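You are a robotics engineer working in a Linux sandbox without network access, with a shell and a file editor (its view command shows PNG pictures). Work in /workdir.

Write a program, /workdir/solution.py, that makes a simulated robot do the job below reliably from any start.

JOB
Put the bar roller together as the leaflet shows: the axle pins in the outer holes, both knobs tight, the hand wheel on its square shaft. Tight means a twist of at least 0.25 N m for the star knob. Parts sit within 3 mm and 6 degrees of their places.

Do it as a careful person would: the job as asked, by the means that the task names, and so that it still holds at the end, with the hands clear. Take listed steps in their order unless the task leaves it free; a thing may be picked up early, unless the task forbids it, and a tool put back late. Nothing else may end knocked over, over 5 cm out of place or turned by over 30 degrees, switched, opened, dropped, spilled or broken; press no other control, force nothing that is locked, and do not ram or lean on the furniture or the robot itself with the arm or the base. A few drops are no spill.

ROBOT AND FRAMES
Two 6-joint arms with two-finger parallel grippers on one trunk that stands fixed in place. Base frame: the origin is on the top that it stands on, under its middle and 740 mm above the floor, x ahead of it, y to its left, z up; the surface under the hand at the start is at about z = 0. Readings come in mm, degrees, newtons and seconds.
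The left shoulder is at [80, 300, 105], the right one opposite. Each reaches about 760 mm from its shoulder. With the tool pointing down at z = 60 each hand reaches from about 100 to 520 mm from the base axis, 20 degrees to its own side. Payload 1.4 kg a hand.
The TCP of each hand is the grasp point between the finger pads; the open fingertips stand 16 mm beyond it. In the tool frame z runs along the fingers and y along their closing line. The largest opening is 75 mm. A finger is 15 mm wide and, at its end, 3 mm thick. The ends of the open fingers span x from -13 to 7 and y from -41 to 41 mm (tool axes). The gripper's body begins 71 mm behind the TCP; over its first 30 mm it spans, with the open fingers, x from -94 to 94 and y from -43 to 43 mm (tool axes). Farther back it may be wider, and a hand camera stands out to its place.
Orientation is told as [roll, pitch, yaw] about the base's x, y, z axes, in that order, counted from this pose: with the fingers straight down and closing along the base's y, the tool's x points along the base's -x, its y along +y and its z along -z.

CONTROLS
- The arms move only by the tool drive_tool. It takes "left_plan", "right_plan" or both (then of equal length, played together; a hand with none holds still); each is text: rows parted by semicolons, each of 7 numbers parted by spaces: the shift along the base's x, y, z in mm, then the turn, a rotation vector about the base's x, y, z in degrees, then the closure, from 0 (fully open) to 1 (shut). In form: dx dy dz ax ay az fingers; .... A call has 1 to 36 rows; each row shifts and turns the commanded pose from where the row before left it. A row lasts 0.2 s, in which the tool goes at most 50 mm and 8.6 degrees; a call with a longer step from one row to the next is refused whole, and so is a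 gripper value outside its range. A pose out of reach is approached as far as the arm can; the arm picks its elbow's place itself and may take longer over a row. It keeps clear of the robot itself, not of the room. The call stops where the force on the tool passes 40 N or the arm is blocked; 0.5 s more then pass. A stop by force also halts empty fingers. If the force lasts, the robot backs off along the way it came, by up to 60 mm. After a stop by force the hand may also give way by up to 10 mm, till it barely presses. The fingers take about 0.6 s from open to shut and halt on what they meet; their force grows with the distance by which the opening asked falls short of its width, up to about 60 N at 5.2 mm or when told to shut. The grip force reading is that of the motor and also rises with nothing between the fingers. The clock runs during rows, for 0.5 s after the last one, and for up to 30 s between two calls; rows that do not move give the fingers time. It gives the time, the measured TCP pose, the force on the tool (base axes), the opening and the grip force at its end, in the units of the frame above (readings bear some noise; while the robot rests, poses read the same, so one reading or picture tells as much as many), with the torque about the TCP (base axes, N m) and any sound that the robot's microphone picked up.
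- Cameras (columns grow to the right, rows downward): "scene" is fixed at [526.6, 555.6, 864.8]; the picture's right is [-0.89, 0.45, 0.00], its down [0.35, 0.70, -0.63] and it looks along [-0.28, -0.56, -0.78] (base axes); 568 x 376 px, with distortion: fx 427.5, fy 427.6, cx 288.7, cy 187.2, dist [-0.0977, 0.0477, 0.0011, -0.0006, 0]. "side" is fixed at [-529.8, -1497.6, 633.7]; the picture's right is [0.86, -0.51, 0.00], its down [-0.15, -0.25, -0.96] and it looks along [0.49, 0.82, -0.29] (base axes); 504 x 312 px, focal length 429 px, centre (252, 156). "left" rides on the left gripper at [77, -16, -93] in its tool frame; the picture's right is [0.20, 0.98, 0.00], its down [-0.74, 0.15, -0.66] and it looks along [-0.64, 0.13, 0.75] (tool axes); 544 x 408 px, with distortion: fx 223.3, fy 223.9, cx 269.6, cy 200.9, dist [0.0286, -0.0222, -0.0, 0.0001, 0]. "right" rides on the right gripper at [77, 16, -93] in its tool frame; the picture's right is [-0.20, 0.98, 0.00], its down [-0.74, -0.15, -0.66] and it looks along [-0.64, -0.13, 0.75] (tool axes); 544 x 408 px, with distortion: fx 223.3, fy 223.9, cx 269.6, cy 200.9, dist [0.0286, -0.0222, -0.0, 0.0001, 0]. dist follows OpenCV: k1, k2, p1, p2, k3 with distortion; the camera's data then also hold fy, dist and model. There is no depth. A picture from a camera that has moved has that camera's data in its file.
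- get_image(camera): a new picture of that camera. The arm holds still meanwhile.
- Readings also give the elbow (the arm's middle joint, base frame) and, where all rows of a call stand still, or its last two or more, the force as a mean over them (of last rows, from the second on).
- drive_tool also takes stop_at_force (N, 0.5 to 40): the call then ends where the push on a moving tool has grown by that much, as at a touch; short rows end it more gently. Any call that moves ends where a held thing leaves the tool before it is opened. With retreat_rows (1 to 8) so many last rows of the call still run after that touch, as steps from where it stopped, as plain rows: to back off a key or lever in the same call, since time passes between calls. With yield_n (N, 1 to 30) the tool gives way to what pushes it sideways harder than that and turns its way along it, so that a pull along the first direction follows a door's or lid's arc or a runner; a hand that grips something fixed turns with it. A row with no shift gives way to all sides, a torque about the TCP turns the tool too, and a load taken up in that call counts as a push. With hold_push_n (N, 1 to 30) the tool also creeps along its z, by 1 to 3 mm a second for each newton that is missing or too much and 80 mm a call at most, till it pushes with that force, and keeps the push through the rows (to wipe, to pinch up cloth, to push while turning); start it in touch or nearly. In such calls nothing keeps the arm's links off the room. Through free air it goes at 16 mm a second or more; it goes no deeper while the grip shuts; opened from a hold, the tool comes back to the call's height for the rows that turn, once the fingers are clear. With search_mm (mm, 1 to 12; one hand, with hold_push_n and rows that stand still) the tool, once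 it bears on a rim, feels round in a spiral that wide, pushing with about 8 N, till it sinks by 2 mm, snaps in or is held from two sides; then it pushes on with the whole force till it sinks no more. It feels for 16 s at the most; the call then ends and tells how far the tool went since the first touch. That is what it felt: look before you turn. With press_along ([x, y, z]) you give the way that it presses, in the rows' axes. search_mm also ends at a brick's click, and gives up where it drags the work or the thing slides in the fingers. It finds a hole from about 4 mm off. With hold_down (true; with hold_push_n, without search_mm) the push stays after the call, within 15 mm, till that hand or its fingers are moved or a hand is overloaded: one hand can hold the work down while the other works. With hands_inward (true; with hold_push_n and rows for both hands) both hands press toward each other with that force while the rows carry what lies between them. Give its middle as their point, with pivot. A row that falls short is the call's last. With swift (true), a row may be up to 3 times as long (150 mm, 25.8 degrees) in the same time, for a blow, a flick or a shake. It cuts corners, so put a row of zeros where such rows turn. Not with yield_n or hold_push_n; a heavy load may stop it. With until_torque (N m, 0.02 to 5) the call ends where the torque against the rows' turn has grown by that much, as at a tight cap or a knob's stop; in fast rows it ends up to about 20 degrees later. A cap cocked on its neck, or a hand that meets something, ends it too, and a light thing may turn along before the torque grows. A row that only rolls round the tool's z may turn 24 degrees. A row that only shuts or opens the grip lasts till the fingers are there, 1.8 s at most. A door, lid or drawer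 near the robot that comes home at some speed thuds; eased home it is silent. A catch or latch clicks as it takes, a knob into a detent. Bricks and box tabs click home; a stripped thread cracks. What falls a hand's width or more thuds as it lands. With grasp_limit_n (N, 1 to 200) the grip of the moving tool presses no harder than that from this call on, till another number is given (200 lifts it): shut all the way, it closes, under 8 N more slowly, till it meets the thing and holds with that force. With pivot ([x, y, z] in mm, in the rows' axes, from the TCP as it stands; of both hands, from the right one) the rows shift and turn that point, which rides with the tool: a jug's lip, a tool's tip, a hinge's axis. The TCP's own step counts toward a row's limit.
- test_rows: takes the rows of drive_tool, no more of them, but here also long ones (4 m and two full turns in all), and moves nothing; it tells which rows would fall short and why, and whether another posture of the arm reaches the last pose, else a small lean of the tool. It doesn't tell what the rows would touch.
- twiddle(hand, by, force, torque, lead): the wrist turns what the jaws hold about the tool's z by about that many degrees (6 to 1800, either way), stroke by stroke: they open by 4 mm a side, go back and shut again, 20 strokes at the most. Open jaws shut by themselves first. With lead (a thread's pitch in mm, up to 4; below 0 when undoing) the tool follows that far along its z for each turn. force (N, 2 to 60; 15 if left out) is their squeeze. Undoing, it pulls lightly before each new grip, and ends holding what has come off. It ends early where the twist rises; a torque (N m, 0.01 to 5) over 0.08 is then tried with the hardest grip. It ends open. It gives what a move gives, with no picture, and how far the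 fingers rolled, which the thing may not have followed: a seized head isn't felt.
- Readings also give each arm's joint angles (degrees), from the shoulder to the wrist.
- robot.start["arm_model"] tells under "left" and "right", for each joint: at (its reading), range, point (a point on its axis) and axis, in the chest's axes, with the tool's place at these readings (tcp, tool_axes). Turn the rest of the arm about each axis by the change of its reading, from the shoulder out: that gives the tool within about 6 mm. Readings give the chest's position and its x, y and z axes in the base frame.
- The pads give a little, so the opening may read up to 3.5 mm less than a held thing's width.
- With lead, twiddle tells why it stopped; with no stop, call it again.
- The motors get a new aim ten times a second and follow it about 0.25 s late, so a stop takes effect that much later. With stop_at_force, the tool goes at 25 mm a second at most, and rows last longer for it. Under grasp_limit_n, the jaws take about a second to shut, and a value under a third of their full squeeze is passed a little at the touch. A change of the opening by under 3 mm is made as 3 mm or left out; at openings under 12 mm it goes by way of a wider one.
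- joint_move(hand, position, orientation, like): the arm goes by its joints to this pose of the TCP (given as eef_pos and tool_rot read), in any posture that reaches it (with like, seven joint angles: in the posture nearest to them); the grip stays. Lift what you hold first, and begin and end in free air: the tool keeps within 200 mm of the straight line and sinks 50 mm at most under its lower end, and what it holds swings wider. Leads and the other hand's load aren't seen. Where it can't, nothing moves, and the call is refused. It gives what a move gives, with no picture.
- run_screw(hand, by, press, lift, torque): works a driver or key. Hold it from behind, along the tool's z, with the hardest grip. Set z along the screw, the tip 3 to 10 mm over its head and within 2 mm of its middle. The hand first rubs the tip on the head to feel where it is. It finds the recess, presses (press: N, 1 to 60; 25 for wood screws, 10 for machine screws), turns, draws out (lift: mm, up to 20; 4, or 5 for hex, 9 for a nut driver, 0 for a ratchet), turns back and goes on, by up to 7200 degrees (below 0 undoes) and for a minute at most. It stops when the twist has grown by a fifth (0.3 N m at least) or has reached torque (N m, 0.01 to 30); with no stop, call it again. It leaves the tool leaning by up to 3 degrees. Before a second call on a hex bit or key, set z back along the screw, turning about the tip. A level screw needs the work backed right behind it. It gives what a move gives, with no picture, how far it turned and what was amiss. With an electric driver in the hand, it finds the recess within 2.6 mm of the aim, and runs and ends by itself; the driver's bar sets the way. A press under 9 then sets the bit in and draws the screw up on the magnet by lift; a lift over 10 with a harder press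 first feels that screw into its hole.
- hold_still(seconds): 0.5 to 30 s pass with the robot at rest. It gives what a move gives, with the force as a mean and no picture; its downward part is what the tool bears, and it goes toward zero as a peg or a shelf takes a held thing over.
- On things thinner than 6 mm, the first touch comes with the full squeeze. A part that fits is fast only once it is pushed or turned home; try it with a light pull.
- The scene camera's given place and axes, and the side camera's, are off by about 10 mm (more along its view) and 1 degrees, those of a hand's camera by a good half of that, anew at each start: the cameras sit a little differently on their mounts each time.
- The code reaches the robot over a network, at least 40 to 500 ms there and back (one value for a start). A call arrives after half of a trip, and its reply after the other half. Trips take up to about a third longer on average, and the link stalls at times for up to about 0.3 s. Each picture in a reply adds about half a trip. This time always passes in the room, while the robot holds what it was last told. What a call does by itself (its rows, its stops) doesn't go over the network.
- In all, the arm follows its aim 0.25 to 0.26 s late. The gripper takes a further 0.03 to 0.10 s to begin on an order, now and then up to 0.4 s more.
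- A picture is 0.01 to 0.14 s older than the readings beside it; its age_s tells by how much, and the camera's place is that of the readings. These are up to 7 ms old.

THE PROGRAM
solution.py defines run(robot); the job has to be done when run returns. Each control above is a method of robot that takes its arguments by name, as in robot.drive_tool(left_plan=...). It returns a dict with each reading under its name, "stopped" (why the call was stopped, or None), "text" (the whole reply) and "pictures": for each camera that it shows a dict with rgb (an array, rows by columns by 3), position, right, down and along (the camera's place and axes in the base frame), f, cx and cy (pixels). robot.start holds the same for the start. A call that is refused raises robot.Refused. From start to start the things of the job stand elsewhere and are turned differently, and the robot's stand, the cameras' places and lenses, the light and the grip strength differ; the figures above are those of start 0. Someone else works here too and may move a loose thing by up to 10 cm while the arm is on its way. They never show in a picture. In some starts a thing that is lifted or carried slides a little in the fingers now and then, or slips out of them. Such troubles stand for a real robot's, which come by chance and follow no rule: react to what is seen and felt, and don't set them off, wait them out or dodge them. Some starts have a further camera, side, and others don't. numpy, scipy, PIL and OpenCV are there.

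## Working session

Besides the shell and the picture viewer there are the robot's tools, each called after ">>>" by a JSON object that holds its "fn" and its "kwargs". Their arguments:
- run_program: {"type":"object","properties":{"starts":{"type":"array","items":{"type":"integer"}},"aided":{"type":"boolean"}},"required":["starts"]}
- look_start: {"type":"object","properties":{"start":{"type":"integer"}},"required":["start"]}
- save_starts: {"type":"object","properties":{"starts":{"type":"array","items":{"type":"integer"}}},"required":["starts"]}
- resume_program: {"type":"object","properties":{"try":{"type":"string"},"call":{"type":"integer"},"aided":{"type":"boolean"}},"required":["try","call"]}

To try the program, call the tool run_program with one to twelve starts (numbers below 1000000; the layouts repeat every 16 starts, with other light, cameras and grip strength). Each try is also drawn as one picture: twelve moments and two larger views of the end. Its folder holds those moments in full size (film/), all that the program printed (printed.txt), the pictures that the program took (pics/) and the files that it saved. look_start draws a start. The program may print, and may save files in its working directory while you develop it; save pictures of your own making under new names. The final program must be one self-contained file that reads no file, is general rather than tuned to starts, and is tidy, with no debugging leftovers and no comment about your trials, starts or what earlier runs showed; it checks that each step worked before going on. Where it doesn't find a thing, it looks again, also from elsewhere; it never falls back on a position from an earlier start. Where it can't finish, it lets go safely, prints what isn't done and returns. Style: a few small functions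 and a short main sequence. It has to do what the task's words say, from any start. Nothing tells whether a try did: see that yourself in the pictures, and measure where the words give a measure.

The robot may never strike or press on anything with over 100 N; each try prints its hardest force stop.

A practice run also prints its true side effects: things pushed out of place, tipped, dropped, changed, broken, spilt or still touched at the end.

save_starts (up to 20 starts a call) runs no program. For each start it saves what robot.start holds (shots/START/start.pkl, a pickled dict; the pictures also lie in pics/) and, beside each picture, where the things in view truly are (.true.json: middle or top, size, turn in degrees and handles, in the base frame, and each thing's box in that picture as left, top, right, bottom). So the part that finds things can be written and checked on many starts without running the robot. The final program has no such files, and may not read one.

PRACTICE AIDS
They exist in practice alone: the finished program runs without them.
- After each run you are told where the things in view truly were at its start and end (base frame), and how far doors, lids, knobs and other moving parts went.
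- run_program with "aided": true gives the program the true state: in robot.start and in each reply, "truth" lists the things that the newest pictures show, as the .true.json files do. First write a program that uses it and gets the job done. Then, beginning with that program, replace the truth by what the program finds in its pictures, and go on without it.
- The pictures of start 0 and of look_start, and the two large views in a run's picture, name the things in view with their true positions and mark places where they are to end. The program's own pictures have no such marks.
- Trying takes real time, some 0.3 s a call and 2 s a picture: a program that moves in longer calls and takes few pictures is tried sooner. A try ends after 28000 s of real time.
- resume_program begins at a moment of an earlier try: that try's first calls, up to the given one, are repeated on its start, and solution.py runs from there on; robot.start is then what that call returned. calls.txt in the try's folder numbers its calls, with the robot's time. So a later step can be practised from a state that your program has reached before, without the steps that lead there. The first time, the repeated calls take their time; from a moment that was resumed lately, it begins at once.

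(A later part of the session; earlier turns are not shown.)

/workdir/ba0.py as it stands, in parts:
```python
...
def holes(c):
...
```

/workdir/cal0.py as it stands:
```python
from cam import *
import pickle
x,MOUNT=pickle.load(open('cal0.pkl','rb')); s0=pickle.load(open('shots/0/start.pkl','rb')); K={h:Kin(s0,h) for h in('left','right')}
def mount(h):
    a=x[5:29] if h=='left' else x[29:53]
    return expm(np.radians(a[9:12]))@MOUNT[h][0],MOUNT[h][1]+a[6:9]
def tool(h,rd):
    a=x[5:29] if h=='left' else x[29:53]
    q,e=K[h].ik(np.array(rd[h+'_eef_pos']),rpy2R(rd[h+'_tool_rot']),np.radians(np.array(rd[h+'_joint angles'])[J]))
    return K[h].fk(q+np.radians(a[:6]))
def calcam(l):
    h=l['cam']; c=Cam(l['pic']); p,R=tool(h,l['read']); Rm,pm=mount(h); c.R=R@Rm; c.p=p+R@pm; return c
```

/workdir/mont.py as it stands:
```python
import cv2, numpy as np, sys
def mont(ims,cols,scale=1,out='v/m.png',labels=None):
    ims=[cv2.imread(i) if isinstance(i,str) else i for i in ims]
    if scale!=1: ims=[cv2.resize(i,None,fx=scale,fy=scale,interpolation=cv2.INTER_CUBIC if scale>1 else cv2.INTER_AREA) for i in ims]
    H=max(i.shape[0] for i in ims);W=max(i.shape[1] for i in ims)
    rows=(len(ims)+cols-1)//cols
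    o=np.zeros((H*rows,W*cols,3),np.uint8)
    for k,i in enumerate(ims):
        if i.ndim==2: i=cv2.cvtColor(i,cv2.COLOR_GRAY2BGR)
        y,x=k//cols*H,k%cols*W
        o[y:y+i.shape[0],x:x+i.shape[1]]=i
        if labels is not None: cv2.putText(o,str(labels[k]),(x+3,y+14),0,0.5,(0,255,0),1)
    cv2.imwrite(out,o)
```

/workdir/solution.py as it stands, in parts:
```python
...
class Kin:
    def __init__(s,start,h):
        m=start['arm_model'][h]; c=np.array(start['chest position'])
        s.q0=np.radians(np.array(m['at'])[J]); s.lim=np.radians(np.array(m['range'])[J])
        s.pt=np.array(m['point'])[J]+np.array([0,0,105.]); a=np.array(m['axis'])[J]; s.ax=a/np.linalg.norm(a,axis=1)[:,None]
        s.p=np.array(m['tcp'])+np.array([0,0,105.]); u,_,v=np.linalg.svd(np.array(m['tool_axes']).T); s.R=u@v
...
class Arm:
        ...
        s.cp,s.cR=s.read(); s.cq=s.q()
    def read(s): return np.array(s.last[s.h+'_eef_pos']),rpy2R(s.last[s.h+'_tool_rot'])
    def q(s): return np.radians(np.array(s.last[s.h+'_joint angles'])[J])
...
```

```bash
mkdir -p /workdir/src && cd /workdir && cat > src/a_head.py <<'EOF'
"""Assembles the bar roller: pins, idle rollers, drive roller, cover, knobs, hand wheel.

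Lengths are in mm. A pose is a 4x4 matrix; a part's frame has its origin under its foot, z up.
Each arm calibrates itself on the machine's base with its hand camera. Parts are found by
colour, measured by fitting their edges, and measured again in the hand before they are set in.
"""
import cv2
import numpy as np
from scipy.ndimage import gaussian_filter1d
from scipy.spatial import ConvexHull
from scipy.spatial.transform import Rotation

inv, norm, rad = np.linalg.inv, np.linalg.norm, np.radians
X, Y, Z = np.eye(3)


class Trouble(Exception):
    """A step did not work."""


# ---------------------------------------------------------------- poses

def turn(axis, angle):
    """Pose(s) turned by angle (radians, may be an array) about axis 0, 1 or 2."""
    c, s = np.cos(angle), np.sin(angle)
    out = np.zeros(np.shape(angle) + (4, 4))
    i, j = (axis + 1) % 3, (axis + 2) % 3
    out[..., axis, axis] = out[..., 3, 3] = 1
    out[..., i, i], out[..., i, j], out[..., j, i], out[..., j, j] = c, -s, s, c
    return out


def shift(x=0.0, y=0.0, z=0.0):
    out = np.eye(4)
    out[:3, 3] = x, y, z
    return out


def pose_of(step):
    """Pose from a shift and a rotation vector."""
    out = shift(*step[:3])
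    out[:3, :3] = cv2.Rodrigues(np.array(step[3:], float))[0]
    return out


def step_of(pose):
    return np.r_[pose[:3, 3], Rotation.from_matrix(pose[:3, :3]).as_rotvec()]


def carry(pose, points):
    return np.asarray(points, float) @ pose[:3, :3].T + pose[:3, 3]


def unit(v):
    return v / (norm(v, axis=-1, keepdims=True) + 1e-12)


def wrap(angle, period=2 * np.pi):
    return (angle + period / 2) % period - period / 2


def yaw_of(pose):
    return np.arctan2(pose[1, 0], pose[0, 0])


def lean_of(pose):
    """Degrees between a pose's z and the vertical."""
    return np.degrees(np.arccos(np.clip(pose[2, 2], -1, 1)))


def spread(*sigmas):
    """Covariance from three deviations in mm and three in degrees."""
    return np.diag(np.r_[sigmas[:3], rad(sigmas[3:])] ** 2)


def slopes(function, at, h=1e-4):
    """Value and Jacobian of a vector function."""
    value = function(at)
    return value, np.array([(function(at + d) - value) / h for d in h * np.eye(len(at))]).T


DOWN = turn(1, np.pi)


class Chain:
    """Closed-form kinematics of one arm, from the robot's own arm model."""

    def __init__(self, start, hand):
        model, used = start["arm_model"][hand], [0, 1, 3, 4, 5, 6]
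        q = rad(model["at"])[used]
        point = np.array(model["point"])[used] + [0, 0, start["chest position"][2]]
        axis = np.array(model["axis"])[used]
        tcp = np.array(model["tcp"]) + [0, 0, start["chest position"][2]]
        self.low, self.high = rad(model["range"])[used].T
        self.sign = np.sign(axis[0, 2])
        self.foot = np.array([*point[0, :2], point[1, 2]])
        self.shoulder = norm(point[1, :2] - point[0, :2])
        self.upper, self.fore = norm(point[2] - point[1]), norm(point[3] - point[2])
        self.bend = np.arccos((point[3] - point[2])[2] / self.fore) - q[1] - q[2]
        wrist = point[4] + axis[4] * (axis[4] @ (point[5] - point[4]))
        self.neck = norm(wrist - point[3])
        self.tip = DOWN @ shift(*(np.array(model["tool_axes"]) @ (tcp - wrist)))

    def links(self, q):
        """Frames of the upper arm, forearm, wrist and tool for joint angles (..., 6)."""
        q = np.moveaxis(np.asarray(q), -1, 0)
        upper = shift(*self.foot) @ turn(2, self.sign * q[0]) @ shift(self.shoulder) @ turn(1, q[1])
        fore = upper @ shift(z=self.upper) @ turn(1, q[2] + self.bend)
        wrist = fore @ shift(z=self.fore) @ turn(1, q[3] - self.bend - np.pi) @ shift(z=-self.neck)
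        tool = wrist @ turn(0, self.sign * (np.pi / 2 - q[4])) @ turn(2, -self.sign * q[5])
        return upper, fore, wrist, tool @ self.tip

    def tool(self, q):
        return self.links(q)[3]

    def joints(self, tool):
        """Joint angles for tool pose(s); NaN where out of reach."""
        wrist = tool @ inv(self.tip)
        d = wrist[..., :3, 3] - self.foot
        azimuth = np.arctan2(d[..., 1], d[..., 0])
        m = turn(2, -azimuth) @ wrist
        pitch = np.arctan2(m[..., 0, 2], m[..., 2, 2])
        side = -np.arcsin(np.clip(m[..., 1, 2], -1, 1))
        roll = np.arctan2(m[..., 1, 0], m[..., 1, 1])
        r = np.hypot(d[..., 0], d[..., 1]) - self.shoulder + self.neck * np.sin(pitch)
        z = d[..., 2] + self.neck * np.cos(pitch)
        cosine = (r * r + z * z - self.upper ** 2 - self.fore ** 2) / (2 * self.upper * self.fore)
        elbow = np.arccos(np.where(np.abs(cosine) < 1, cosine, np.nan))
        lift = np.arctan2(r, z) - np.arctan2(self.fore * np.sin(elbow), self.upper + self.fore * cosine)
        return np.stack([self.sign * azimuth, lift, elbow - self.bend,
                         wrap(np.pi + pitch - lift - elbow + self.bend),
                         np.pi / 2 - self.sign * side, -self.sign * roll], -1)

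    def margin(self, q):
        """Degrees to the nearest joint limit; negative where out of reach."""
        return np.degrees(np.nan_to_num(np.minimum(q - self.low, self.high - q), nan=-1).min(-1))


EOF
cat > src/b_shapes.py <<'EOF'
# ---------------------------------------------------------------- shapes

RED, YELLOW, BLUE, GREY, WOOD, DARK = range(6)
ANY, HOLE = 0, 1


def circle(r, z, n=16, at=(0, 0)):
    a = (np.arange(n) + 0.5) * 2 * np.pi / n
    return np.c_[at[0] + r * np.cos(a), at[1] + r * np.sin(a), np.full(n, z)]


class Shape:
    """Convex solids, for occlusion and clearance, and edge samples, for fitting.

    An edge sample holds a point, its tangent, a radius and a kind. With a radius it stands for
    the outline of a round bar, on the side given by the radius' sign.
    """

    def __init__(self):
        self.solids, self.holes, self.edges = [], [], np.zeros((0, 8))

    def solid(self, corners, colour):
        corners = np.array(corners, float)
        planes = np.unique(ConvexHull(corners).equations.round(5), axis=0)
        self.solids.append((corners, planes, colour))
        return self

    def line(self, corners, radius=0, kind=ANY, step=3.0):
        corners = np.array(corners, float)
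        for a, b in zip(corners, corners[1:]):
            n = max(1, int(norm(b - a) / step + 0.37))
            points = a + (np.arange(n)[:, None] + 0.5) / n * (b - a)
            for r in {radius, -radius}:
                self.edges = np.r_[self.edges, np.c_[points, np.tile([*unit(b - a), r, kind], (n, 1))]]
        return self

    def ring(self, r, z, at=(0, 0), radius=0, kind=ANY):
        points = circle(r, z, max(20, int(2.1 * r + 0.37)), at)
        tangents = unit(np.cross(Z, points - [*at, z]))
        for side in {radius, -radius}:
            self.edges = np.r_[self.edges, np.c_[points, tangents, np.tile([side, kind], (len(points), 1))]]
        return self

    def hole(self, r, z, at=(0, 0)):
        self.holes.append(circle(r, z, at=at))
        return self.ring(r, z, at, kind=HOLE)

    def bar(self, r, z0, z1, colour, at=(0, 0), rims=(0, 1)):
        for k in rims:
            self.ring(r, (z0, z1)[k], at)
        self.line([[*at, z0], [*at, z1]], radius=r, step=2.0)
        return self.solid(np.r_[circle(r, z0, at=at), circle(r, z1, at=at)], colour)

    def box(self, x0, x1, y0, y1, z0, z1, colour, rims=(0, 1), step=4.0):
        outline = [(x0, y0), (x1, y0), (x1, y1), (x0, y1), (x0, y0)]
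        for k in rims:
            self.line([(*p, (z0, z1)[k]) for p in outline], step=step)
        for p in outline[:4] if 0 in rims else ():
            self.line([(*p, z0), (*p, z1)], step=step)
        return self.solid([(*p, z) for p in outline[:4] for z in (z0, z1)], colour)

    def hides(self, points, eye, grow):
        """Which points (own frame) lie behind a solid, grown by so much, as seen from eye."""
        hidden = np.zeros(len(points), bool)
        for _, planes, _ in self.solids:
            height = points @ planes[:, :3].T + planes[:, 3] - grow
            climb = (eye - points) @ planes[:, :3].T
            t = -height / np.where(np.abs(climb) < 1e-9, 1e-9, climb)
            enter, leave = np.where(climb < 0, t, 0).max(1), np.where(climb < 0, 1, t).min(1)
            hidden |= np.maximum(enter, 0) < np.minimum(leave, 1)
        return hidden

    def distance(self, points):
        """A lower bound of the distance from points (own frame) to the solids."""
        return np.min([(points @ p[:, :3].T + p[:, 3]).max(-1) for _, p, _ in self.solids], 0)

    def outline(self, eye):
        """Points, tangents and kinds of the edge samples that are in sight from eye."""
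        points, tangents, r, kind = self.edges[:, :3], self.edges[:, 3:6], self.edges[:, 6:7], self.edges[:, 7]
        across = np.cross(tangents, eye - points)
        ratio = np.clip(np.abs(r) / (norm(across, axis=1, keepdims=True) + 1e-9), 0, 1)
        points = points + r * np.sqrt(1 - ratio ** 2) * unit(across) \
            + np.abs(r) * ratio * unit(np.cross(across, tangents))
        seen = ~self.hides(points, eye, -0.25)
        return points[seen], tangents[seen], kind[seen]


EOF
cat > src/c_view.py <<'EOF'
# ---------------------------------------------------------------- pictures

class View:
    """One picture with its lens. Poses given to its methods are in the camera's frame."""

    def __init__(self, picture):
        self.rgb = np.asarray(picture["rgb"])
        self.lens = np.array([[picture["f"], 0, picture["cx"]],
                              [0, picture.get("fy", picture["f"]), picture["cy"]], [0, 0, 1]])
        self.dist = np.array(picture.get("dist", np.zeros(5)), float)
        self.light = cv2.GaussianBlur((self.rgb.astype(np.float32) / 255) ** 2.2, (0, 0), 0.6)
        self.pose = shift(*picture["position"])
        axes = np.array([picture["right"], picture["down"], picture["along"]]).T
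        self.pose[:3, :3] = Rotation.from_matrix(axes).as_matrix()

    def pixels(self, points):
        k1, k2, p1, p2, k3 = self.dist
        x, y = np.moveaxis(points[..., :2] / np.maximum(points[..., 2:], 1), -1, 0)
        r2 = np.minimum(x * x + y * y, 3)
        gain = 1 + r2 * (k1 + r2 * (k2 + r2 * k3))
        flat = np.stack([x * gain + 2 * p1 * x * y + p2 * (r2 + 2 * x * x),
                         y * gain + 2 * p2 * x * y + p1 * (r2 + 2 * y * y)], -1)
        return flat * self.lens.diagonal()[:2] + self.lens[:2, 2]

    def inside(self, pixels, border=4):
        return ((pixels > border) & (pixels < np.array(self.rgb.shape[1::-1]) - 1 - border)).all(-1)

    def ground(self, pixels, z):
        """Where the rays of these pixels meet the height z, in the base frame."""
        flat = cv2.undistortPoints(np.array(pixels, float).reshape(-1, 1, 2), self.lens, self.dist)[:, 0]
        rays = np.c_[flat, np.ones(len(flat))] @ self.pose[:3, :3].T
        return self.pose[:3, 3] + rays * (z - self.pose[2, 3]) / np.minimum(rays[:, 2:], -1e-3)

    def edge_marks(self, shape, pose, blockers, reach):
        """Looks across each visible model edge for steps in colour.

        Returns the edge points, their pixels, normals, and along each normal the offsets and
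        strengths of the steps.
        """
        points, tangents, kind = shape.outline(inv(pose)[:3, 3])
        spots = carry(pose, points)
        seen = self.inside(self.pixels(spots)) & (spots[:, 2] > 20)
        for other, place, grow in blockers:
            seen[seen] = ~other.hides(carry(inv(place), spots[seen]), inv(place)[:3, 3], grow)
        points, tangents, kind, pixels = points[seen], tangents[seen], kind[seen], self.pixels(spots[seen])
        if len(points) < 8:
            return None
        along = unit(self.pixels(carry(pose, points + 0.1 * tangents)) - pixels)
        normals = np.c_[along[:, 1], -along[:, 0]]
        s = np.arange(-reach - 3, reach + 3.1, 0.5)
        profile = 0
        for k in (-1, 0, 1):
            grid = ((pixels + k * along)[:, None] + s[:, None] * normals[:, None]).astype(np.float32)
            profile = profile + cv2.remap(self.light, grid, None, cv2.INTER_LINEAR,
                                          borderMode=cv2.BORDER_REPLICATE) / 3
        slope = gaussian_filter1d(profile, 1.2, axis=1, order=1, mode="nearest")
        outward = self.pixels(carry(pose, points + 0.1 * np.cross(tangents, Z))) - pixels
        brighter = slope.mean(2) * np.sign((outward * normals).sum(1))[:, None]
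        chroma = slope - slope.sum(2, keepdims=True) * profile / (profile.sum(2, keepdims=True) + 1e-4)
        step = np.where(kind[:, None] == HOLE, brighter, np.hypot(slope.mean(2), 1.5 * norm(chroma, axis=2)))
        before, top, after = step[:, :-2], step[:, 1:-1], step[:, 2:]
        peak = (top > before) & (top >= after) & (np.abs(s[1:-1]) <= reach)
        offsets = s[1:-1] + 0.25 * (before - after) / np.minimum(before - 2 * top + after, -1e-9)
        contrast = top / (profile.mean(2)[:, 1:-1] + 0.004) ** 0.6
        strength = np.where(peak, np.clip((contrast - 0.008) / 0.03, 0, 1) + np.clip(contrast, 0, 0.3), 0)
        best = np.argsort(-strength, 1)[:, :6]
        return points, pixels, normals, np.take_along_axis(offsets, best, 1), np.take_along_axis(strength, best, 1)

    def fit(self, shape, pose, doubt, blockers=(), reach=8, guess=None):
        """Fits a shape's edges, given its expected pose and the covariance of that (own frame).

        Returns a Fit, or None if too little of the shape is in sight.
        """
        prior, expected, pose = inv(doubt), pose, pose if guess is None else guess
        for reach, widths in ((reach, (3, 2, 1.5, 1)), (3, (1.2, 0.8, 0.6, 0.6))):
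            marks = self.edge_marks(shape, pose, blockers, reach)
            if marks is None:
                return None
            points, pixels, normals, offsets, strength = marks
            across = lambda p: ((self.pixels(carry(p, points)) - pixels) * normals).sum(1)
            jacobian = slopes(lambda d: across(pose @ pose_of(d)), np.zeros(6))[1]
            moved = best_slide(normals, offsets, strength, reach) if reach > 3 else np.zeros(len(points))
            for width in np.repeat(widths, 2):
                pull = strength * np.exp(-0.5 * ((offsets - moved[:, None]) / width) ** 2)
                weight = np.minimum(pull.max(1), 1)
                miss = offsets[np.arange(len(points)), pull.argmax(1)] - across(pose)
                information = jacobian.T @ (weight[:, None] * jacobian)
                gradient = jacobian.T @ (weight * miss)
                away = step_of(inv(expected) @ pose)
                pose = pose @ pose_of(np.linalg.solve(information + prior, gradient - prior @ away))
                moved = across(pose)
        away = step_of(inv(expected) @ pose)
        return Fit(pose, information, prior, away, weight.mean(), len(points))


class Fit:
    """A fitted pose, what the picture alone tells of it, and the share of edges that agree."""

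    def __init__(self, pose, information, prior, away, support, count):
        self.pose, self.information, self.support, self.count = pose, information, support, count
        self.doubt, self.pull = inv(information + prior), prior @ away
        self.surprise = np.sqrt(away @ prior @ away)


def best_slide(normals, offsets, strength, reach):
    """The slide in the picture that brings most edge samples onto a step, along each normal."""
    grid = np.arange(-reach, reach + 1.0)
    slides = np.stack(np.meshgrid(grid, grid), -1).reshape(-1, 2)
    slides = slides[norm(slides, axis=1) <= reach]
    fine = np.arange(-reach, reach + 0.1, 0.5)
    table = (strength[:, None] * np.exp(-0.5 * ((offsets[:, None] - fine[:, None]) / 1.2) ** 2)).max(2)
    moved = slides @ normals.T
    score = table[np.arange(len(normals)), np.rint(2 * (moved + reach)).astype(int)].mean(1)
    return moved[np.argmax(score * (1 - 0.2 * (norm(slides, axis=1) / reach) ** 2))]


EOF
cat > build.py <<'EOF'
import glob,sys
def source(extra=()):
    return ''.join(open(f).read() for f in sorted(glob.glob('/workdir/src/*.py')))+''.join('\n'+open(f).read() for f in extra)
if __name__=='__main__':
    open('/workdir/solution.py','w').write(source(sys.argv[1:]).rstrip()+'\n')
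EOF
cat > S.py <<'EOF'
import glob as _g, pickle
for _f in sorted(_g.glob('/workdir/src/*.py')): exec(compile(open(_f).read(),_f,'exec'))
from mont import mont
np.set_printoptions(precision=2,suppress=True,linewidth=170)
def show(view,items,scale=3,pad=25,crop=True,gam=1):
    im=cv2.resize(view.rgb[:,:,::-1],None,fx=scale,fy=scale,interpolation=cv2.INTER_CUBIC); allq=[]
    if gam!=1: im=(255*(im/255.)**gam).astype(np.uint8)
    for k,it in enumerate(items):
        shape,pose=it[:2]; bl=it[2] if len(it)>2 else ()
        m=view.edge_marks(shape,pose,bl,3)
        if m is None: continue
        allq.append(m[1])
        for u in m[1]: cv2.circle(im,tuple(np.int32(np.rint((u+.5)*scale-.5))),1 if scale>2 else 0,[(0,255,0),(255,0,255),(0,255,255),(255,255,0)][k%4],-1)
    if crop and allq:
        q=np.vstack(allq); lo=np.clip(q.min(0)*scale-pad,0,None).astype(int); hi=(q.max(0)*scale+pad).astype(int); im=im[lo[1]:hi[1],lo[0]:hi[0]]
    return im
def readpose(rd,h):
    T=shift(*rd[h+'_eef_pos']); T[:3,:3]=Rotation.from_euler('xyz',rd[h+'_tool_rot'],degrees=True).as_matrix()@DOWN[:3,:3]; return T
EOF
python3 - <<'EOF'
from S import *
for i in (0,8,9):
  s=pickle.load(open(f'shots/{i}/start.pkl','rb'))
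  for h in('left','right'):
    c=Chain(s,h); print(c.foot,c.shoulder,c.upper,c.fore,np.degrees(c.bend),c.neck,c.tip[:3,3], step_of(inv(readpose(s,h))@View(s['pictures'][h]).pose))
s,L=pickle.load(open('runs/004_start0/log.pkl','rb'))
for l in L[::6]:
    h=l['h'];c=Chain(s,h);T=readpose(l['read'],h);q=c.joints(T)
    print(np.degrees(q)-np.array(l['read'][h+'_joint angles'])[[0,1,3,4,5,6]],np.abs(c.tool(q)-T).max().round(5), step_of(inv(T)@View(l['pic']).pose)*[1,1,1,57.3,57.3,57.3])
EOF
```

```text
[ 60.  300.  105.1] 20.00099997500125 264.00261362342604 252.27019245245762 -13.772793373644372 73.99965011362664 [ -44.01    0.04 -166.34] [ 76.94 -15.76 -92.01  -0.6   -0.49   1.3 ]
[  60.  -300.   105.1] 20.00099997500125 264.089189479615 252.2376062366593 -13.746633899632148 74.00520394223923 [ -43.96   -0.   -166.3 ] [ 76.8   16.08 -93.39  -0.51  -0.63   1.69]
[ 60.  300.  104.9] 20.00099997500125 264.0455453136826 252.28105358904781 -13.748151085546414 73.95173542167022 [ -44.03   -0.01 -166.27] [ 77.34 -16.24 -92.56  -0.6   -0.49   1.3 ]
[  60.  -300.   104.9] 20.01424492705132 263.98838989622254 252.25300791070862 -13.769880791275956 74.02547065277456 [ -43.93    0.02 -166.28] [ 77.88  15.99 -93.6   -0.51  -0.63   1.69]
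[ 60. 300. 105.] 20.00099997500125 263.9965340681578 252.25669465843717 -13.764724342680747 73.9856079378299 [ -44.      0.04 -166.31] [ 77.5  -15.64 -92.73  -0.6   -0.49   1.3 ]
[  60. -300.  105.] 20.041207548448764 263.9781240936453 252.21050731482225 -13.773158712166092 74.01860747209392 [ -44.05    0.01 -166.27] [ 77.32  16.08 -93.37  -0.51  -0.63   1.69]
[ 0.04  0.03  0.11 -0.04 -0.02  0.  ] 0.0 [ 77.72 -15.39 -92.24 -34.33 -27.94  74.69]
[-0.05 -0.02  0.13 -0.02 -0.01 -0.03] 0.0 [ 77.71 -15.91 -92.08 -34.33 -27.95  74.74]
[ 0.02 -0.07  0.1  -0.11  0.01  0.02] 0.0 [ 77.63 -15.57 -92.31 -34.3  -27.93  74.75]
[ 0.05  0.01  0.03  0.06 -0.04  0.  ] 0.0 [ 77.76 -15.63 -91.85 -34.32 -27.93  74.71]
[ 0.02 -0.02  0.08 -0.06  0.08  0.13] 0.0 [ 77.41  15.21 -93.56 -29.52 -36.19  96.87]
[ 0.06  0.02  0.04 -0.03  0.03 -0.04] 0.0 [ 77.36  15.6  -93.44 -29.47 -36.25  96.91]
[0.03 0.01 0.01 0.04 0.05 0.1 ] 0.0 [ 77.3   15.48 -93.52 -29.53 -36.17  96.86]
[-0.02  0.01  0.05 -0.05 -0.06 -0.06] 0.0 [ 76.88  15.49 -93.44 -29.5  -36.26  96.9 ]
```

```bash
cd /workdir && cat > pm.py <<'EOF'
from S import *
def m_base(g):
    s=Shape(); T=g['top']
    s.box(g['x0'],g['x1'],-g['ty'],g['ty'],g['fz'],T,BLUE,rims=(1,)).box(g['fx0'],g['fx1'],-g['fy'],g['fy'],0,g['fz'],BLUE)
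    for y in (66,-66,g['hi'],-g['hi']): s.hole(g['hr'],T,(0,y))
    s.hole(g['dr'],T,(g['dx'],0))
    for y in (g['py'],-g['py']):
        s.bar(g['pr'],T,g['pz'],GREY,(g['px'],y)).bar(g['sr'],g['pz'],g['sz']-1,GREY,(g['px'],y),rims=()).ring(g['st'],g['sz'],(g['px'],y))
    return s
G_base=dict(top=26.5,x0=-26,x1=78.2,ty=96,fz=9.7,fx0=-30,fx1=84,fy=124.7,hi=40,hr=6.4,dr=6.2,dx=52,py=76,px=56,pr=8.9,pz=58.4,sr=3.8,sz=74.2,st=3.1)
def m_finger(g,w):
    s=Shape()
    for sg in(1,-1):
        zs=[g['tz'],7,-1,-10,-25,-42]; ts=[g['t0'],g['t1'],g['t2'],g['t3'],g['t4'],g['t5']]
        near=[(g['xn'],sg*(w/2+t),z) for z,t in zip(zs,ts)]
        far=[(g['f0'],sg*w/2,g['tz']),(g['f1'],sg*w/2,0),(g['f2'],sg*w/2,-15),(g['f3'],sg*w/2,-30)]
        inner=[(g['xi'],sg*w/2,g['tz']),(g['xi2'],sg*w/2,-50)]
        s.line(near,step=1.5).line(far,step=1.5).line(inner,step=2).line([far[0],inner[0],near[0]],step=0.7)
        for k in range(5):
            z0,z1=zs[k],zs[k+1]; fx=lambda z:np.interp(-z,[-p[2] for p in far]+[42],[p[0] for p in far]+[-48])
            s.solid([near[k],near[k+1]]+[(x,sg*(w/2+t),z) for z in (z0,z1) for x,t in ((g['xn'],0),(fx(z),0),(fx(z),2))],DARK)
    return s
G_finger=dict(tz=15,t0=2.5,t1=4,t2=5.5,t3=9,t4=15,t5=22,xn=6,f0=-6,f1=-16,f2=-27,f3=-38,xi=6,xi2=6)
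def m_idle(g):
    return Shape().bar(g['r'],0,g['f'],GREY).bar(g['w'],g['f'],g['h']-g['f'],GREY,rims=()).bar(g['r'],g['h']-g['f'],g['h'],GREY).hole(g['b'],g['h'])
G_idle=dict(r=22,f=6,w=19,h=30,b=6.5)
def m_pin(g):
    return Shape().bar(g['r'],g['c'],68-g['c'],GREY,rims=()).ring(g['rt'],g['h']).ring(g['rt'],0)
def m_block(g):
    s=Shape().box(-g['l'],g['l'],-g['w'],g['w'],0,g['h'],WOOD).hole(g['hr'],g['h'],(g['hx'],0))
    for x in(g['p1'],g['p2']): s.bar(g['r'],g['h'],71,GREY,(x,0),rims=()).ring(g['rt'],g['top'],(x,0))
    return s
G_block=dict(l=90,w=30,h=22,hr=6.5,hx=45,p1=-20,p2=-65,r=6,rt=4.5,top=73)
def m_drive(g):
    s=Shape().bar(6,0,g['z0'],GREY).bar(g['r'],g['z0'],g['z0']+g['f'],YELLOW).bar(g['w'],g['z0']+g['f'],g['z1']-g['f'],YELLOW,rims=()).bar(g['r'],g['z1']-g['f'],g['z1'],YELLOW)
    return s.bar(g['sr'],g['z1'],g['z2'],GREY).box(-g['q'],g['q'],-g['q'],g['q'],g['z2'],g['z3'],GREY,step=1.5)
G_drive=dict(r=22,f=6,w=19,z0=15,z1=45,sr=7,z2=83,z3=101,q=5)
def m_cover(g):
    s=Shape().box(g['x0'],g['x1'],-g['l'],g['l'],0,g['t'],GREY).box(g['hx0'],g['hx1'],-g['hl'],g['hl'],g['t'],g['h'],DARK,step=2.5)
    for y in (66,-66,g['hi'],-g['hi']): s.hole(g['hr'],g['t'],(0,y))
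    for y in (g['py'],-g['py']): s.hole(g['sr'],g['t'],(g['px'],y))
    return s.hole(g['dr'],g['t'],(g['dx'],0))
G_cover=dict(x0=-20,x1=70,l=94,t=6,hx0=4,hx1=16,hl=20,h=30,hi=40,hr=7,py=76,px=56,sr=4.8,dr=8,dx=52)
def star(g,z):
    a=np.arange(61)*2*np.pi/60; r=g['r']+g['a']*np.cos(5*a)+g['a2']*np.cos(10*a); return np.c_[r*np.cos(a),r*np.sin(a),a*0+z]
def m_knob(g):
    s=Shape().bar(g['hr'],0,g['z0'],RED,rims=(0,)).line(star(g,g['z1'])).line(star(g,g['z0'])).solid(np.r_[circle(g['r']-g['a'],g['z0']),circle(g['r']-g['a'],g['z1'])],RED)
    for k in range(5): s.solid(np.r_[star(g,g['z0'])[np.arange(12*k-4,12*k+5)%60],star(g,g['z1'])[np.arange(12*k-4,12*k+5)%60]],RED)
    return s
G_knob=dict(r=17,a=2,a2=0,hr=9,z0=10,z1=22)
def m_wheel(g):
    s=Shape().ring(g['R'],g['z'],radius=g['r']).bar(g['hr'],0,g['hz'],YELLOW); q=g['q']
    s.line([(q,q,g['hz']),(-q,q,g['hz']),(-q,-q,g['hz']),(q,-q,g['hz']),(q,q,g['hz'])],step=1.5)
    for d in (X,Y,-X,-Y): s.line([d*14+Z*g['sz0'],d*52+Z*g['sz1']],radius=g['sr'],step=2)
    for k in range(24):
        s.solid([(turn(2,(k+j)*np.pi/12)[:3,:3]@[g['R']+u,0,g['z']+v]) for j in(0,1) for u,v,_ in circle(g['r'],0,8)],YELLOW)
    return s
G_wheel=dict(R=60,z=20,r=7,hr=13,hz=26,q=5.5,sz0=20,sz1=20,sr=3.5)
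def blockers(mountT,w):
    return [(m_finger(G_finger,w),inv(mountT),2.0)]
def bundle(model,G,obs,fixed=(),doubt=spread(2,2,2,.4,.4,.4),reaches=(5,4,3,2.5,2),gsd=3):
    """obs: list of [view,pose(cam frame),blockers,args]; joint fit of dims and per-picture pose corrections"""
    G=dict(G); G0=dict(G); keys=[k for k in G if k not in fixed]; N=len(keys); exp=[o[1].copy() for o in obs]; poses=[o[1].copy() for o in obs]; P=inv(doubt)
    for reach in reaches:
        H=np.eye(N)/gsd**2; b=np.array([G0[k]-G[k] for k in keys])/gsd**2; back=[]; cache={}; sup=[]
        for n,(v,_,bl,args) in enumerate(obs):
            if args not in cache: cache[args]=[model(G,*args)]+[model({**G,k:G[k]+1e-3},*args) for k in keys]
            M=cache[args]; T=poses[n]; m=v.edge_marks(M[0],T,bl,reach)
            if m is None: back.append(None); continue
            pts,pix,nor,off,st=m; eye=inv(T)[:3,3]
            def allpts(s):
                s2=Shape(); s2.edges=s.edges; return s2.outline(eye)[0]
            A=allpts(M[0]); idx=np.array([np.argmin(np.abs(A-p).sum(1)) for p in pts])
            ac=lambda p,Q:((v.pixels(carry(p,Q))-pix)*nor).sum(1)
            Jg=np.array([ac(T,allpts(s)[idx])/1e-3 for s in M[1:]]).T; Jp=slopes(lambda d:ac(T@pose_of(d),pts),np.zeros(6))[1]
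            pull=st*np.exp(-.5*(off/(0.35*reach))**2); w=np.minimum(pull.max(1),1); r=off[np.arange(len(pts)),pull.argmax(1)]; sup.append(w.mean())
            Hpp=Jp.T@(w[:,None]*Jp)+P; Hgp=Jg.T@(w[:,None]*Jp); bp=Jp.T@(w*r)-P@step_of(inv(exp[n])@T)
            H+=Jg.T@(w[:,None]*Jg)-Hgp@inv(Hpp)@Hgp.T; b+=Jg.T@(w*r)-Hgp@inv(Hpp)@bp; back.append((Hpp,Hgp,bp))
        d=np.linalg.solve(H,b)
        for k,x in zip(keys,d): G[k]+=x
        for n,q in enumerate(back):
            if q is not None: poses[n]=poses[n]@pose_of(np.linalg.solve(q[0],q[2]-q[1].T@d))
    sd=np.sqrt(np.diag(inv(H)))
    print('support %.2f'%np.mean(sup),' '.join(f'{k}={G[k]:.2f}({s:.2f})' for k,s in zip(keys,sd)))
    return G,poses,np.array([step_of(inv(e)@p)*[1,1,1,57.3,57.3,57.3] for e,p in zip(exp,poses)])
EOF
cat > t2.py <<'EOF'
from pm import *
import cal0, time
def M4(R,p): T=np.eye(4); T[:3,:3]=R; T[:3,3]=p; return T
def load(run):
    s,L=pickle.load(open(run+'/log.pkl','rb')); out=[]
    for l in L:
        if l['cam']=='scene': continue
        v=View(l['pic']); c=cal0.calcam(l); v.pose=M4(c.R,c.p); v.h=l['h']; v.tag=l['tag']; v.mount=M4(*cal0.mount(v.h)); v.w=round(l['read'][v.h+'_opening']); v.bl=blockers(v.mount,v.w); out.append(v)
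    return out
if __name__=='__main__':
    V4=load('runs/004_start0'); V5=load('runs/005_start0')
    obs=[[v,inv(v.mount),(),(v.w,)] for v in V5 if v.tag=='finger' and v.w>10]
    G,poses,d=bundle(m_finger,G_finger,obs,doubt=spread(.7,.7,.7,.15,.15,.15),reaches=(6,5,4,3,3,2,2,2),gsd=2); print(d)
    mont([show(obs[i][0],[(m_finger(G,*obs[i][3]),poses[i])],scale=2.5) for i in (0,3,6,9)],2)
    B=shift(*cal0.x[:2])@turn(2,rad(cal0.x[3]))
    obs=[[v,inv(v.pose)@B,v.bl,()] for v in V4]
    G,poses,d=bundle(m_base,G_base,obs,fixed=('top',),reaches=(5,4,3,3,2,2)); print(d.mean(0),d.std(0))
EOF
time python3 t2.py
```

```text
support 0.74 tz=14.65(0.22) t0=2.45(0.12) t1=4.04(0.12) t2=5.53(0.09) t3=6.80(0.11) t4=12.61(0.13) t5=19.83(0.14) xn=5.75(0.23) f0=-5.40(0.42) f1=-18.48(0.36) f2=-28.35(0.35) f3=-38.94(0.46) xi=4.85(0.25) xi2=9.88(0.24)
[[-0.09 -0.06  0.64 -0.32 -0.02  0.3 ]
 [ 0.   -0.09  0.42 -0.24 -0.06  0.25]
 [ 0.05 -0.08  0.2  -0.21 -0.03  0.25]
 [ 0.06 -0.08  0.22 -0.27 -0.03  0.1 ]
 [ 0.18 -0.08  0.14 -0.18  0.01  0.01]
 [-0.29 -0.01  0.91 -0.31 -0.01  0.31]
 [-0.19  1.1  -0.59  0.04  0.1   0.08]
 [-0.13  1.14 -0.78  0.03  0.06  0.06]
 [ 0.09  1.18 -1.16 -0.04 -0.   -0.01]
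 [ 0.23  1.21 -1.32  0.05 -0.    0.07]
 [ 0.07  1.19 -0.95  0.08  0.02  0.16]
 [-0.2   1.1  -0.58  0.05  0.11  0.09]]
support 0.85 x0=-25.95(0.03) x1=78.30(0.07) ty=96.02(0.05) fz=9.75(0.09) fx0=-29.92(0.03) fx1=81.98(0.12) fy=124.91(0.07) hi=40.00(0.03) hr=6.25(0.02) dr=6.19(0.04) dx=52.04(0.07) py=76.03(0.04) px=55.90(0.05) pr=8.86(0.01) pz=58.60(0.07) sr=4.06(0.03) sz=74.17(0.06) st=2.83(0.02)
[ 0.19 -0.13  0.28  0.02  0.    0.02] [0.75 0.76 0.48 0.1  0.15 0.17]
real	0m7.631s
user	0m7.417s
sys	0m0.416s
```

View /workdir/v/m.png

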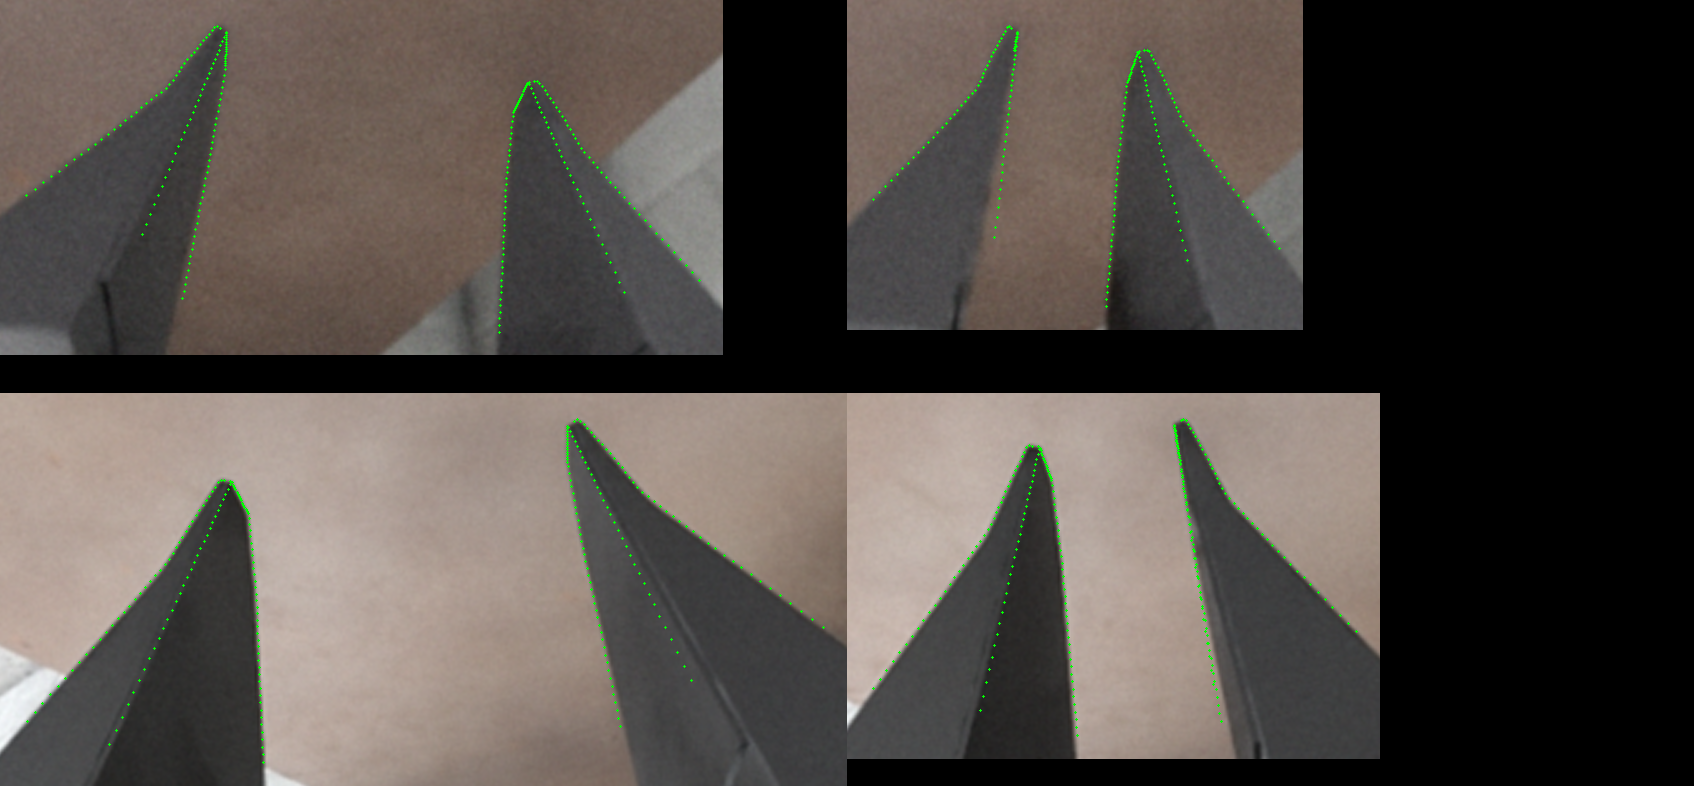

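```bash
cd /workdir && sed -i 's/^G_finger=.*/G_finger=dict(tz=14.7,t0=2.45,t1=4.05,t2=5.5,t3=6.8,t4=12.6,t5=19.8,xn=5.75,f0=-5.5,f1=-18.4,f2=-28.4,f3=-38.9,xi=5.5,xi2=8)/; s/s.line(near,step=1.5).line(far,step=1.5).line(inner,step=2)/s.line(near,step=1.5).line(far,step=1.5)/' pm.py && cat > t3.py <<'EOF'
from t2 import *
V4=load('runs/004_start0'); V5=load('runs/005_start0')
def P(x,y,yaw): return shift(x,y)@turn(2,rad(yaw))
ims=[]
for name,model,G,poses,fixed in (('idle',m_idle,G_idle,[P(332,253,0),P(451,-20,0)],()),('block',m_block,G_block,[P(182,179,-108)],('l',)),('drive',m_drive,G_drive,[P(203,-19,80)],()),
      ('cover',m_cover,G_cover,[P(256,-381,-1)@shift(-25)],()),('knob',m_knob,G_knob,[P(435,-130,54),P(217,-253,-2)],()),('wheel',m_wheel,G_wheel,[P(577,-326,-169)],())):
    sh=model(G); obs=[]
    for v in V4[22:]+V5:
        for T in poses:
            Tc=inv(v.pose)@T
            if norm(Tc[:3,3])>(380 if name=='wheel' else 290) or not v.inside(v.pixels(carry(Tc,[0,0,20])),15) or Tc[2,3]<50: continue
            f=v.fit(sh,Tc,spread(3,3,1.5,.3,.3,2),v.bl,reach=8)
            if f and f.support>0.35 and f.count>0.3*len(sh.edges): obs.append([v,Tc@pose_of(step_of(inv(Tc)@f.pose)*[1,1,0,0,0,1]),v.bl,(),f])
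    print(name,len(obs)); obs=[o[:4] for o in obs]
    G,ps,d=bundle(model,G,obs,fixed=fixed,doubt=spread(2,2,.7,.2,.2,1.5),reaches=(6,5,4,3,3,2,2)); print('   ',d.mean(0),d.std(0))
    order=np.argsort([norm(p[:3,3]) for p in ps])
    for i in (order[0],order[len(order)//2]):
        im=show(obs[i][0],[(model(G),ps[i],obs[i][2])],scale=4,gam=.8); k=min(1,430/im.shape[1],380/im.shape[0]); ims.append(cv2.resize(im,None,fx=k,fy=k,interpolation=cv2.INTER_AREA))
mont(ims,4)
EOF
time python3 t3.py
```

```text
idle 12
support 0.72 r=21.67(0.05) f=6.36(0.17) w=18.89(0.15) h=30.23(0.17) b=6.33(0.06)
    [-0.92 -0.11 -0.07  0.05  0.   -0.  ] [0.57 0.34 0.25 0.06 0.04 0.  ]
block 8
support 0.63 w=29.88(0.05) h=21.29(0.25) hr=6.94(0.07) hx=45.02(0.15) p1=-20.13(0.13) p2=-65.15(0.11) r=5.96(0.04) rt=4.20(0.05) top=72.88(0.27)
    [ 0.08  0.07 -0.17 -0.04  0.13 -0.01] [0.1  0.11 1.15 0.08 0.16 0.06]
drive 9
support 0.73 r=22.13(0.07) f=0.08(0.14) w=19.05(0.14) z0=19.19(0.68) z1=43.63(0.59) sr=7.45(0.04) z2=79.66(0.50) z3=99.48(0.45) q=4.49(0.03)
    [-0.06 -0.2  -0.01  0.03 -0.09 -0.16] [0.34 0.18 0.39 0.16 0.11 0.98]
cover 7
support 0.92 x0=-18.28(0.07) x1=73.31(0.13) l=96.14(0.13) t=0.12(0.08) hx0=8.87(0.09) hx1=21.96(0.11) hl=20.81(0.08) h=22.67(0.14) hi=40.97(0.09) hr=6.93(0.04) py=77.76(0.13) px=57.08(0.13) sr=4.72(0.06) dr=8.45(0.09) dx=53.07(0.16)
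    [-1.01 -2.11  1.77 -0.43  0.2   0.08] [1.4  0.47 0.66 0.15 0.26 0.08]
knob 14
support 0.87 r=16.89(0.06) a=2.09(0.04) a2=0.03(0.04) hr=10.83(0.37) z0=8.96(0.57) z1=20.65(0.53)
    [ 0.01 -0.08 -0.02  0.   -0.01  0.09] [0.19 0.25 0.23 0.02 0.03 0.16]
wheel 1
support 0.68 R=59.10(0.55) z=16.58(0.73) r=5.84(0.13) hr=15.33(0.62) hz=25.17(0.85) q=6.02(0.65) sz0=19.60(1.02) sz1=24.21(1.01) sr=4.19(0.00)
    [ 1.22 -0.27 -0.26  0.02 -0.12 -0.06] [0. 0. 0. 0. 0. 0.]
real	0m5.290s
user	0m4.941s
sys	0m0.571s
```

View /workdir/v/m.png

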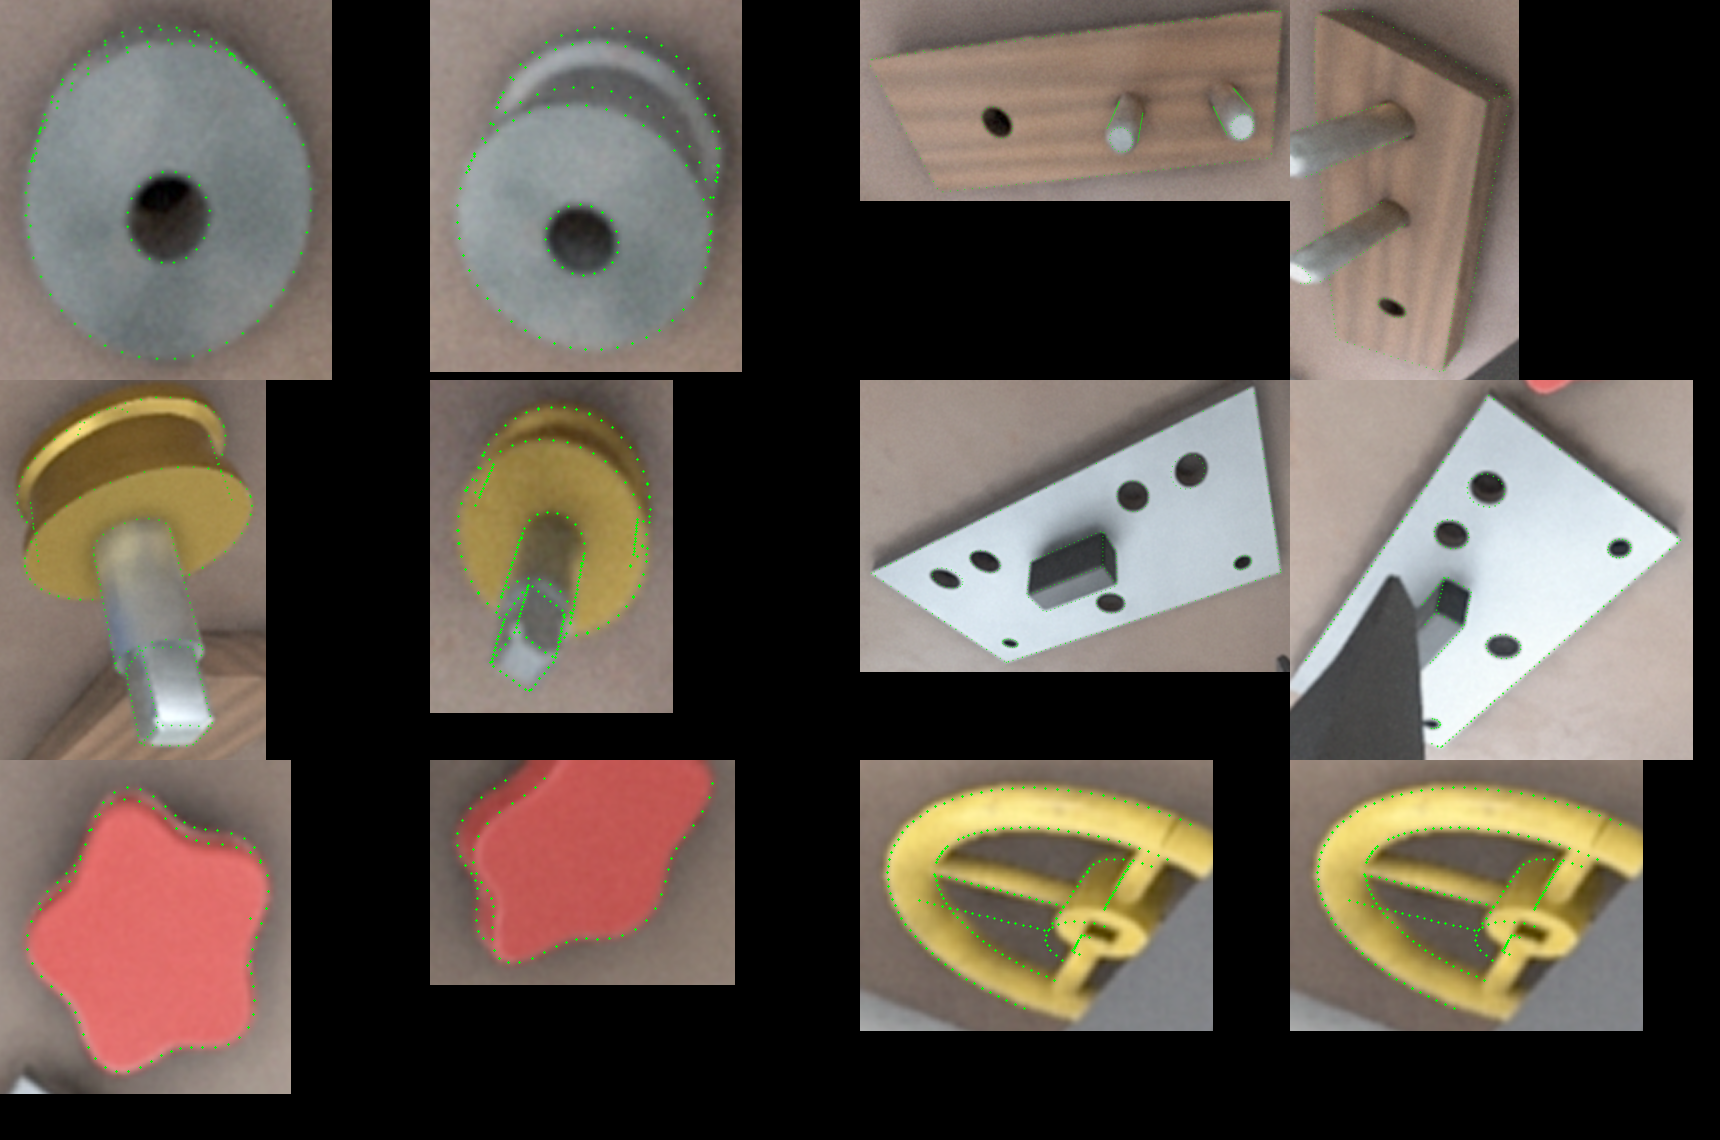

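```bash
cd /workdir && cat > t4.py <<'EOF'
from S import *
ims=[]
for i in range(16):
    s=pickle.load(open(f'shots/{i}/start.pkl','rb')); row=[]
    for h in('left','right'):
        rgb=s['pictures'][h]['rgb']; g=cv2.GaussianBlur(rgb.astype(np.float32),(0,0),1.5)+4
        a=np.log(g[...,0]/g[...,1]); b=np.log(g[...,2]/g[...,1])
        fx=(slice(255,275),slice(150,175)) if h=='left' else (slice(285,305),slice(145,165))
        tb=(slice(60,180),slice(240,310))
        row+=[np.median(a[fx]),np.median(b[fx]),np.median(g[fx]),np.median(a[tb]),np.median(b[tb]),np.median(g[tb]),(rgb[tb][...,1]-g[tb][...,1]).std()]
        ims.append(rgb[:,:,::-1].copy())
    print(i,np.array(row))
mont(ims,8,0.39)
EOF
python3 t4.py
```

```text
0 [  0.02  -0.    65.83   0.16  -0.1  113.61   2.1   -0.     0.01  74.5    0.14  -0.09 138.01   2.59]
1 [  0.01  -0.14  54.71   0.13  -0.18 108.26   1.49   0.05  -0.11  77.88   0.15  -0.18 136.89   3.12]
2 [ -0.01  -0.02  69.94   0.14  -0.11 102.98   2.07  -0.02   0.    51.55   0.14  -0.07 131.46   2.03]
3 [  0.01  -0.02  44.44   0.15  -0.08  82.42   1.89   0.    -0.    43.98  -0.03   0.03 137.23   6.54]
4 [  0.01  -0.05  52.29   0.15  -0.12  88.7    1.04   0.01  -0.    42.9    0.13  -0.09 105.05   5.44]
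5 [ -0.04  -0.    71.2    0.11  -0.09 102.01   1.99  -0.09   0.03  32.23   0.07  -0.06  93.93   2.65]
6 [  0.07  -0.09 177.22   0.21  -0.15 103.72   2.15  -0.04  -0.03  66.73   0.11  -0.1  151.14   0.65]
7 [ -0.03   0.01  65.36   0.06  -0.06 100.37   3.22  -0.03   0.01  55.71   0.1   -0.09 139.36   0.84]
8 [  0.03   0.    71.91   0.16  -0.09  96.37   0.95   0.01  -0.03  58.6    0.11  -0.09 107.85   5.83]
9 [ -0.04   0.02  56.8    0.12  -0.08  99.28   0.83   0.     0.01  45.88   0.13  -0.08 128.23   1.14]
10 [  0.02  -0.05  51.11   0.13  -0.1  129.61   1.88  -0.01  -0.01  67.56   0.13  -0.1  142.69   6.28]
11 [  0.05  -0.08  58.54   0.15  -0.12 129.12   0.8    0.02  -0.02  74.24   0.15  -0.11 123.62   6.42]
12 [  0.06  -0.07  59.87   0.18  -0.13 123.58   0.64   0.05  -0.05  83.92   0.14  -0.06 166.15   8.07]
13 [  0.04  -0.07  56.95   0.18  -0.15  98.79   1.31  -0.02   0.01  81.86   0.07  -0.05 103.3    6.15]
14 [  0.01  -0.05  59.03   0.15  -0.13 100.69   1.19  -0.06  -0.04  42.61   0.09  -0.11 102.76   1.9 ]
15 [-0.01 -0.04 53.91  0.13 -0.1  94.91  1.01 -0.01 -0.02 46.71  0.09 -0.03 85.67  3.96]
```

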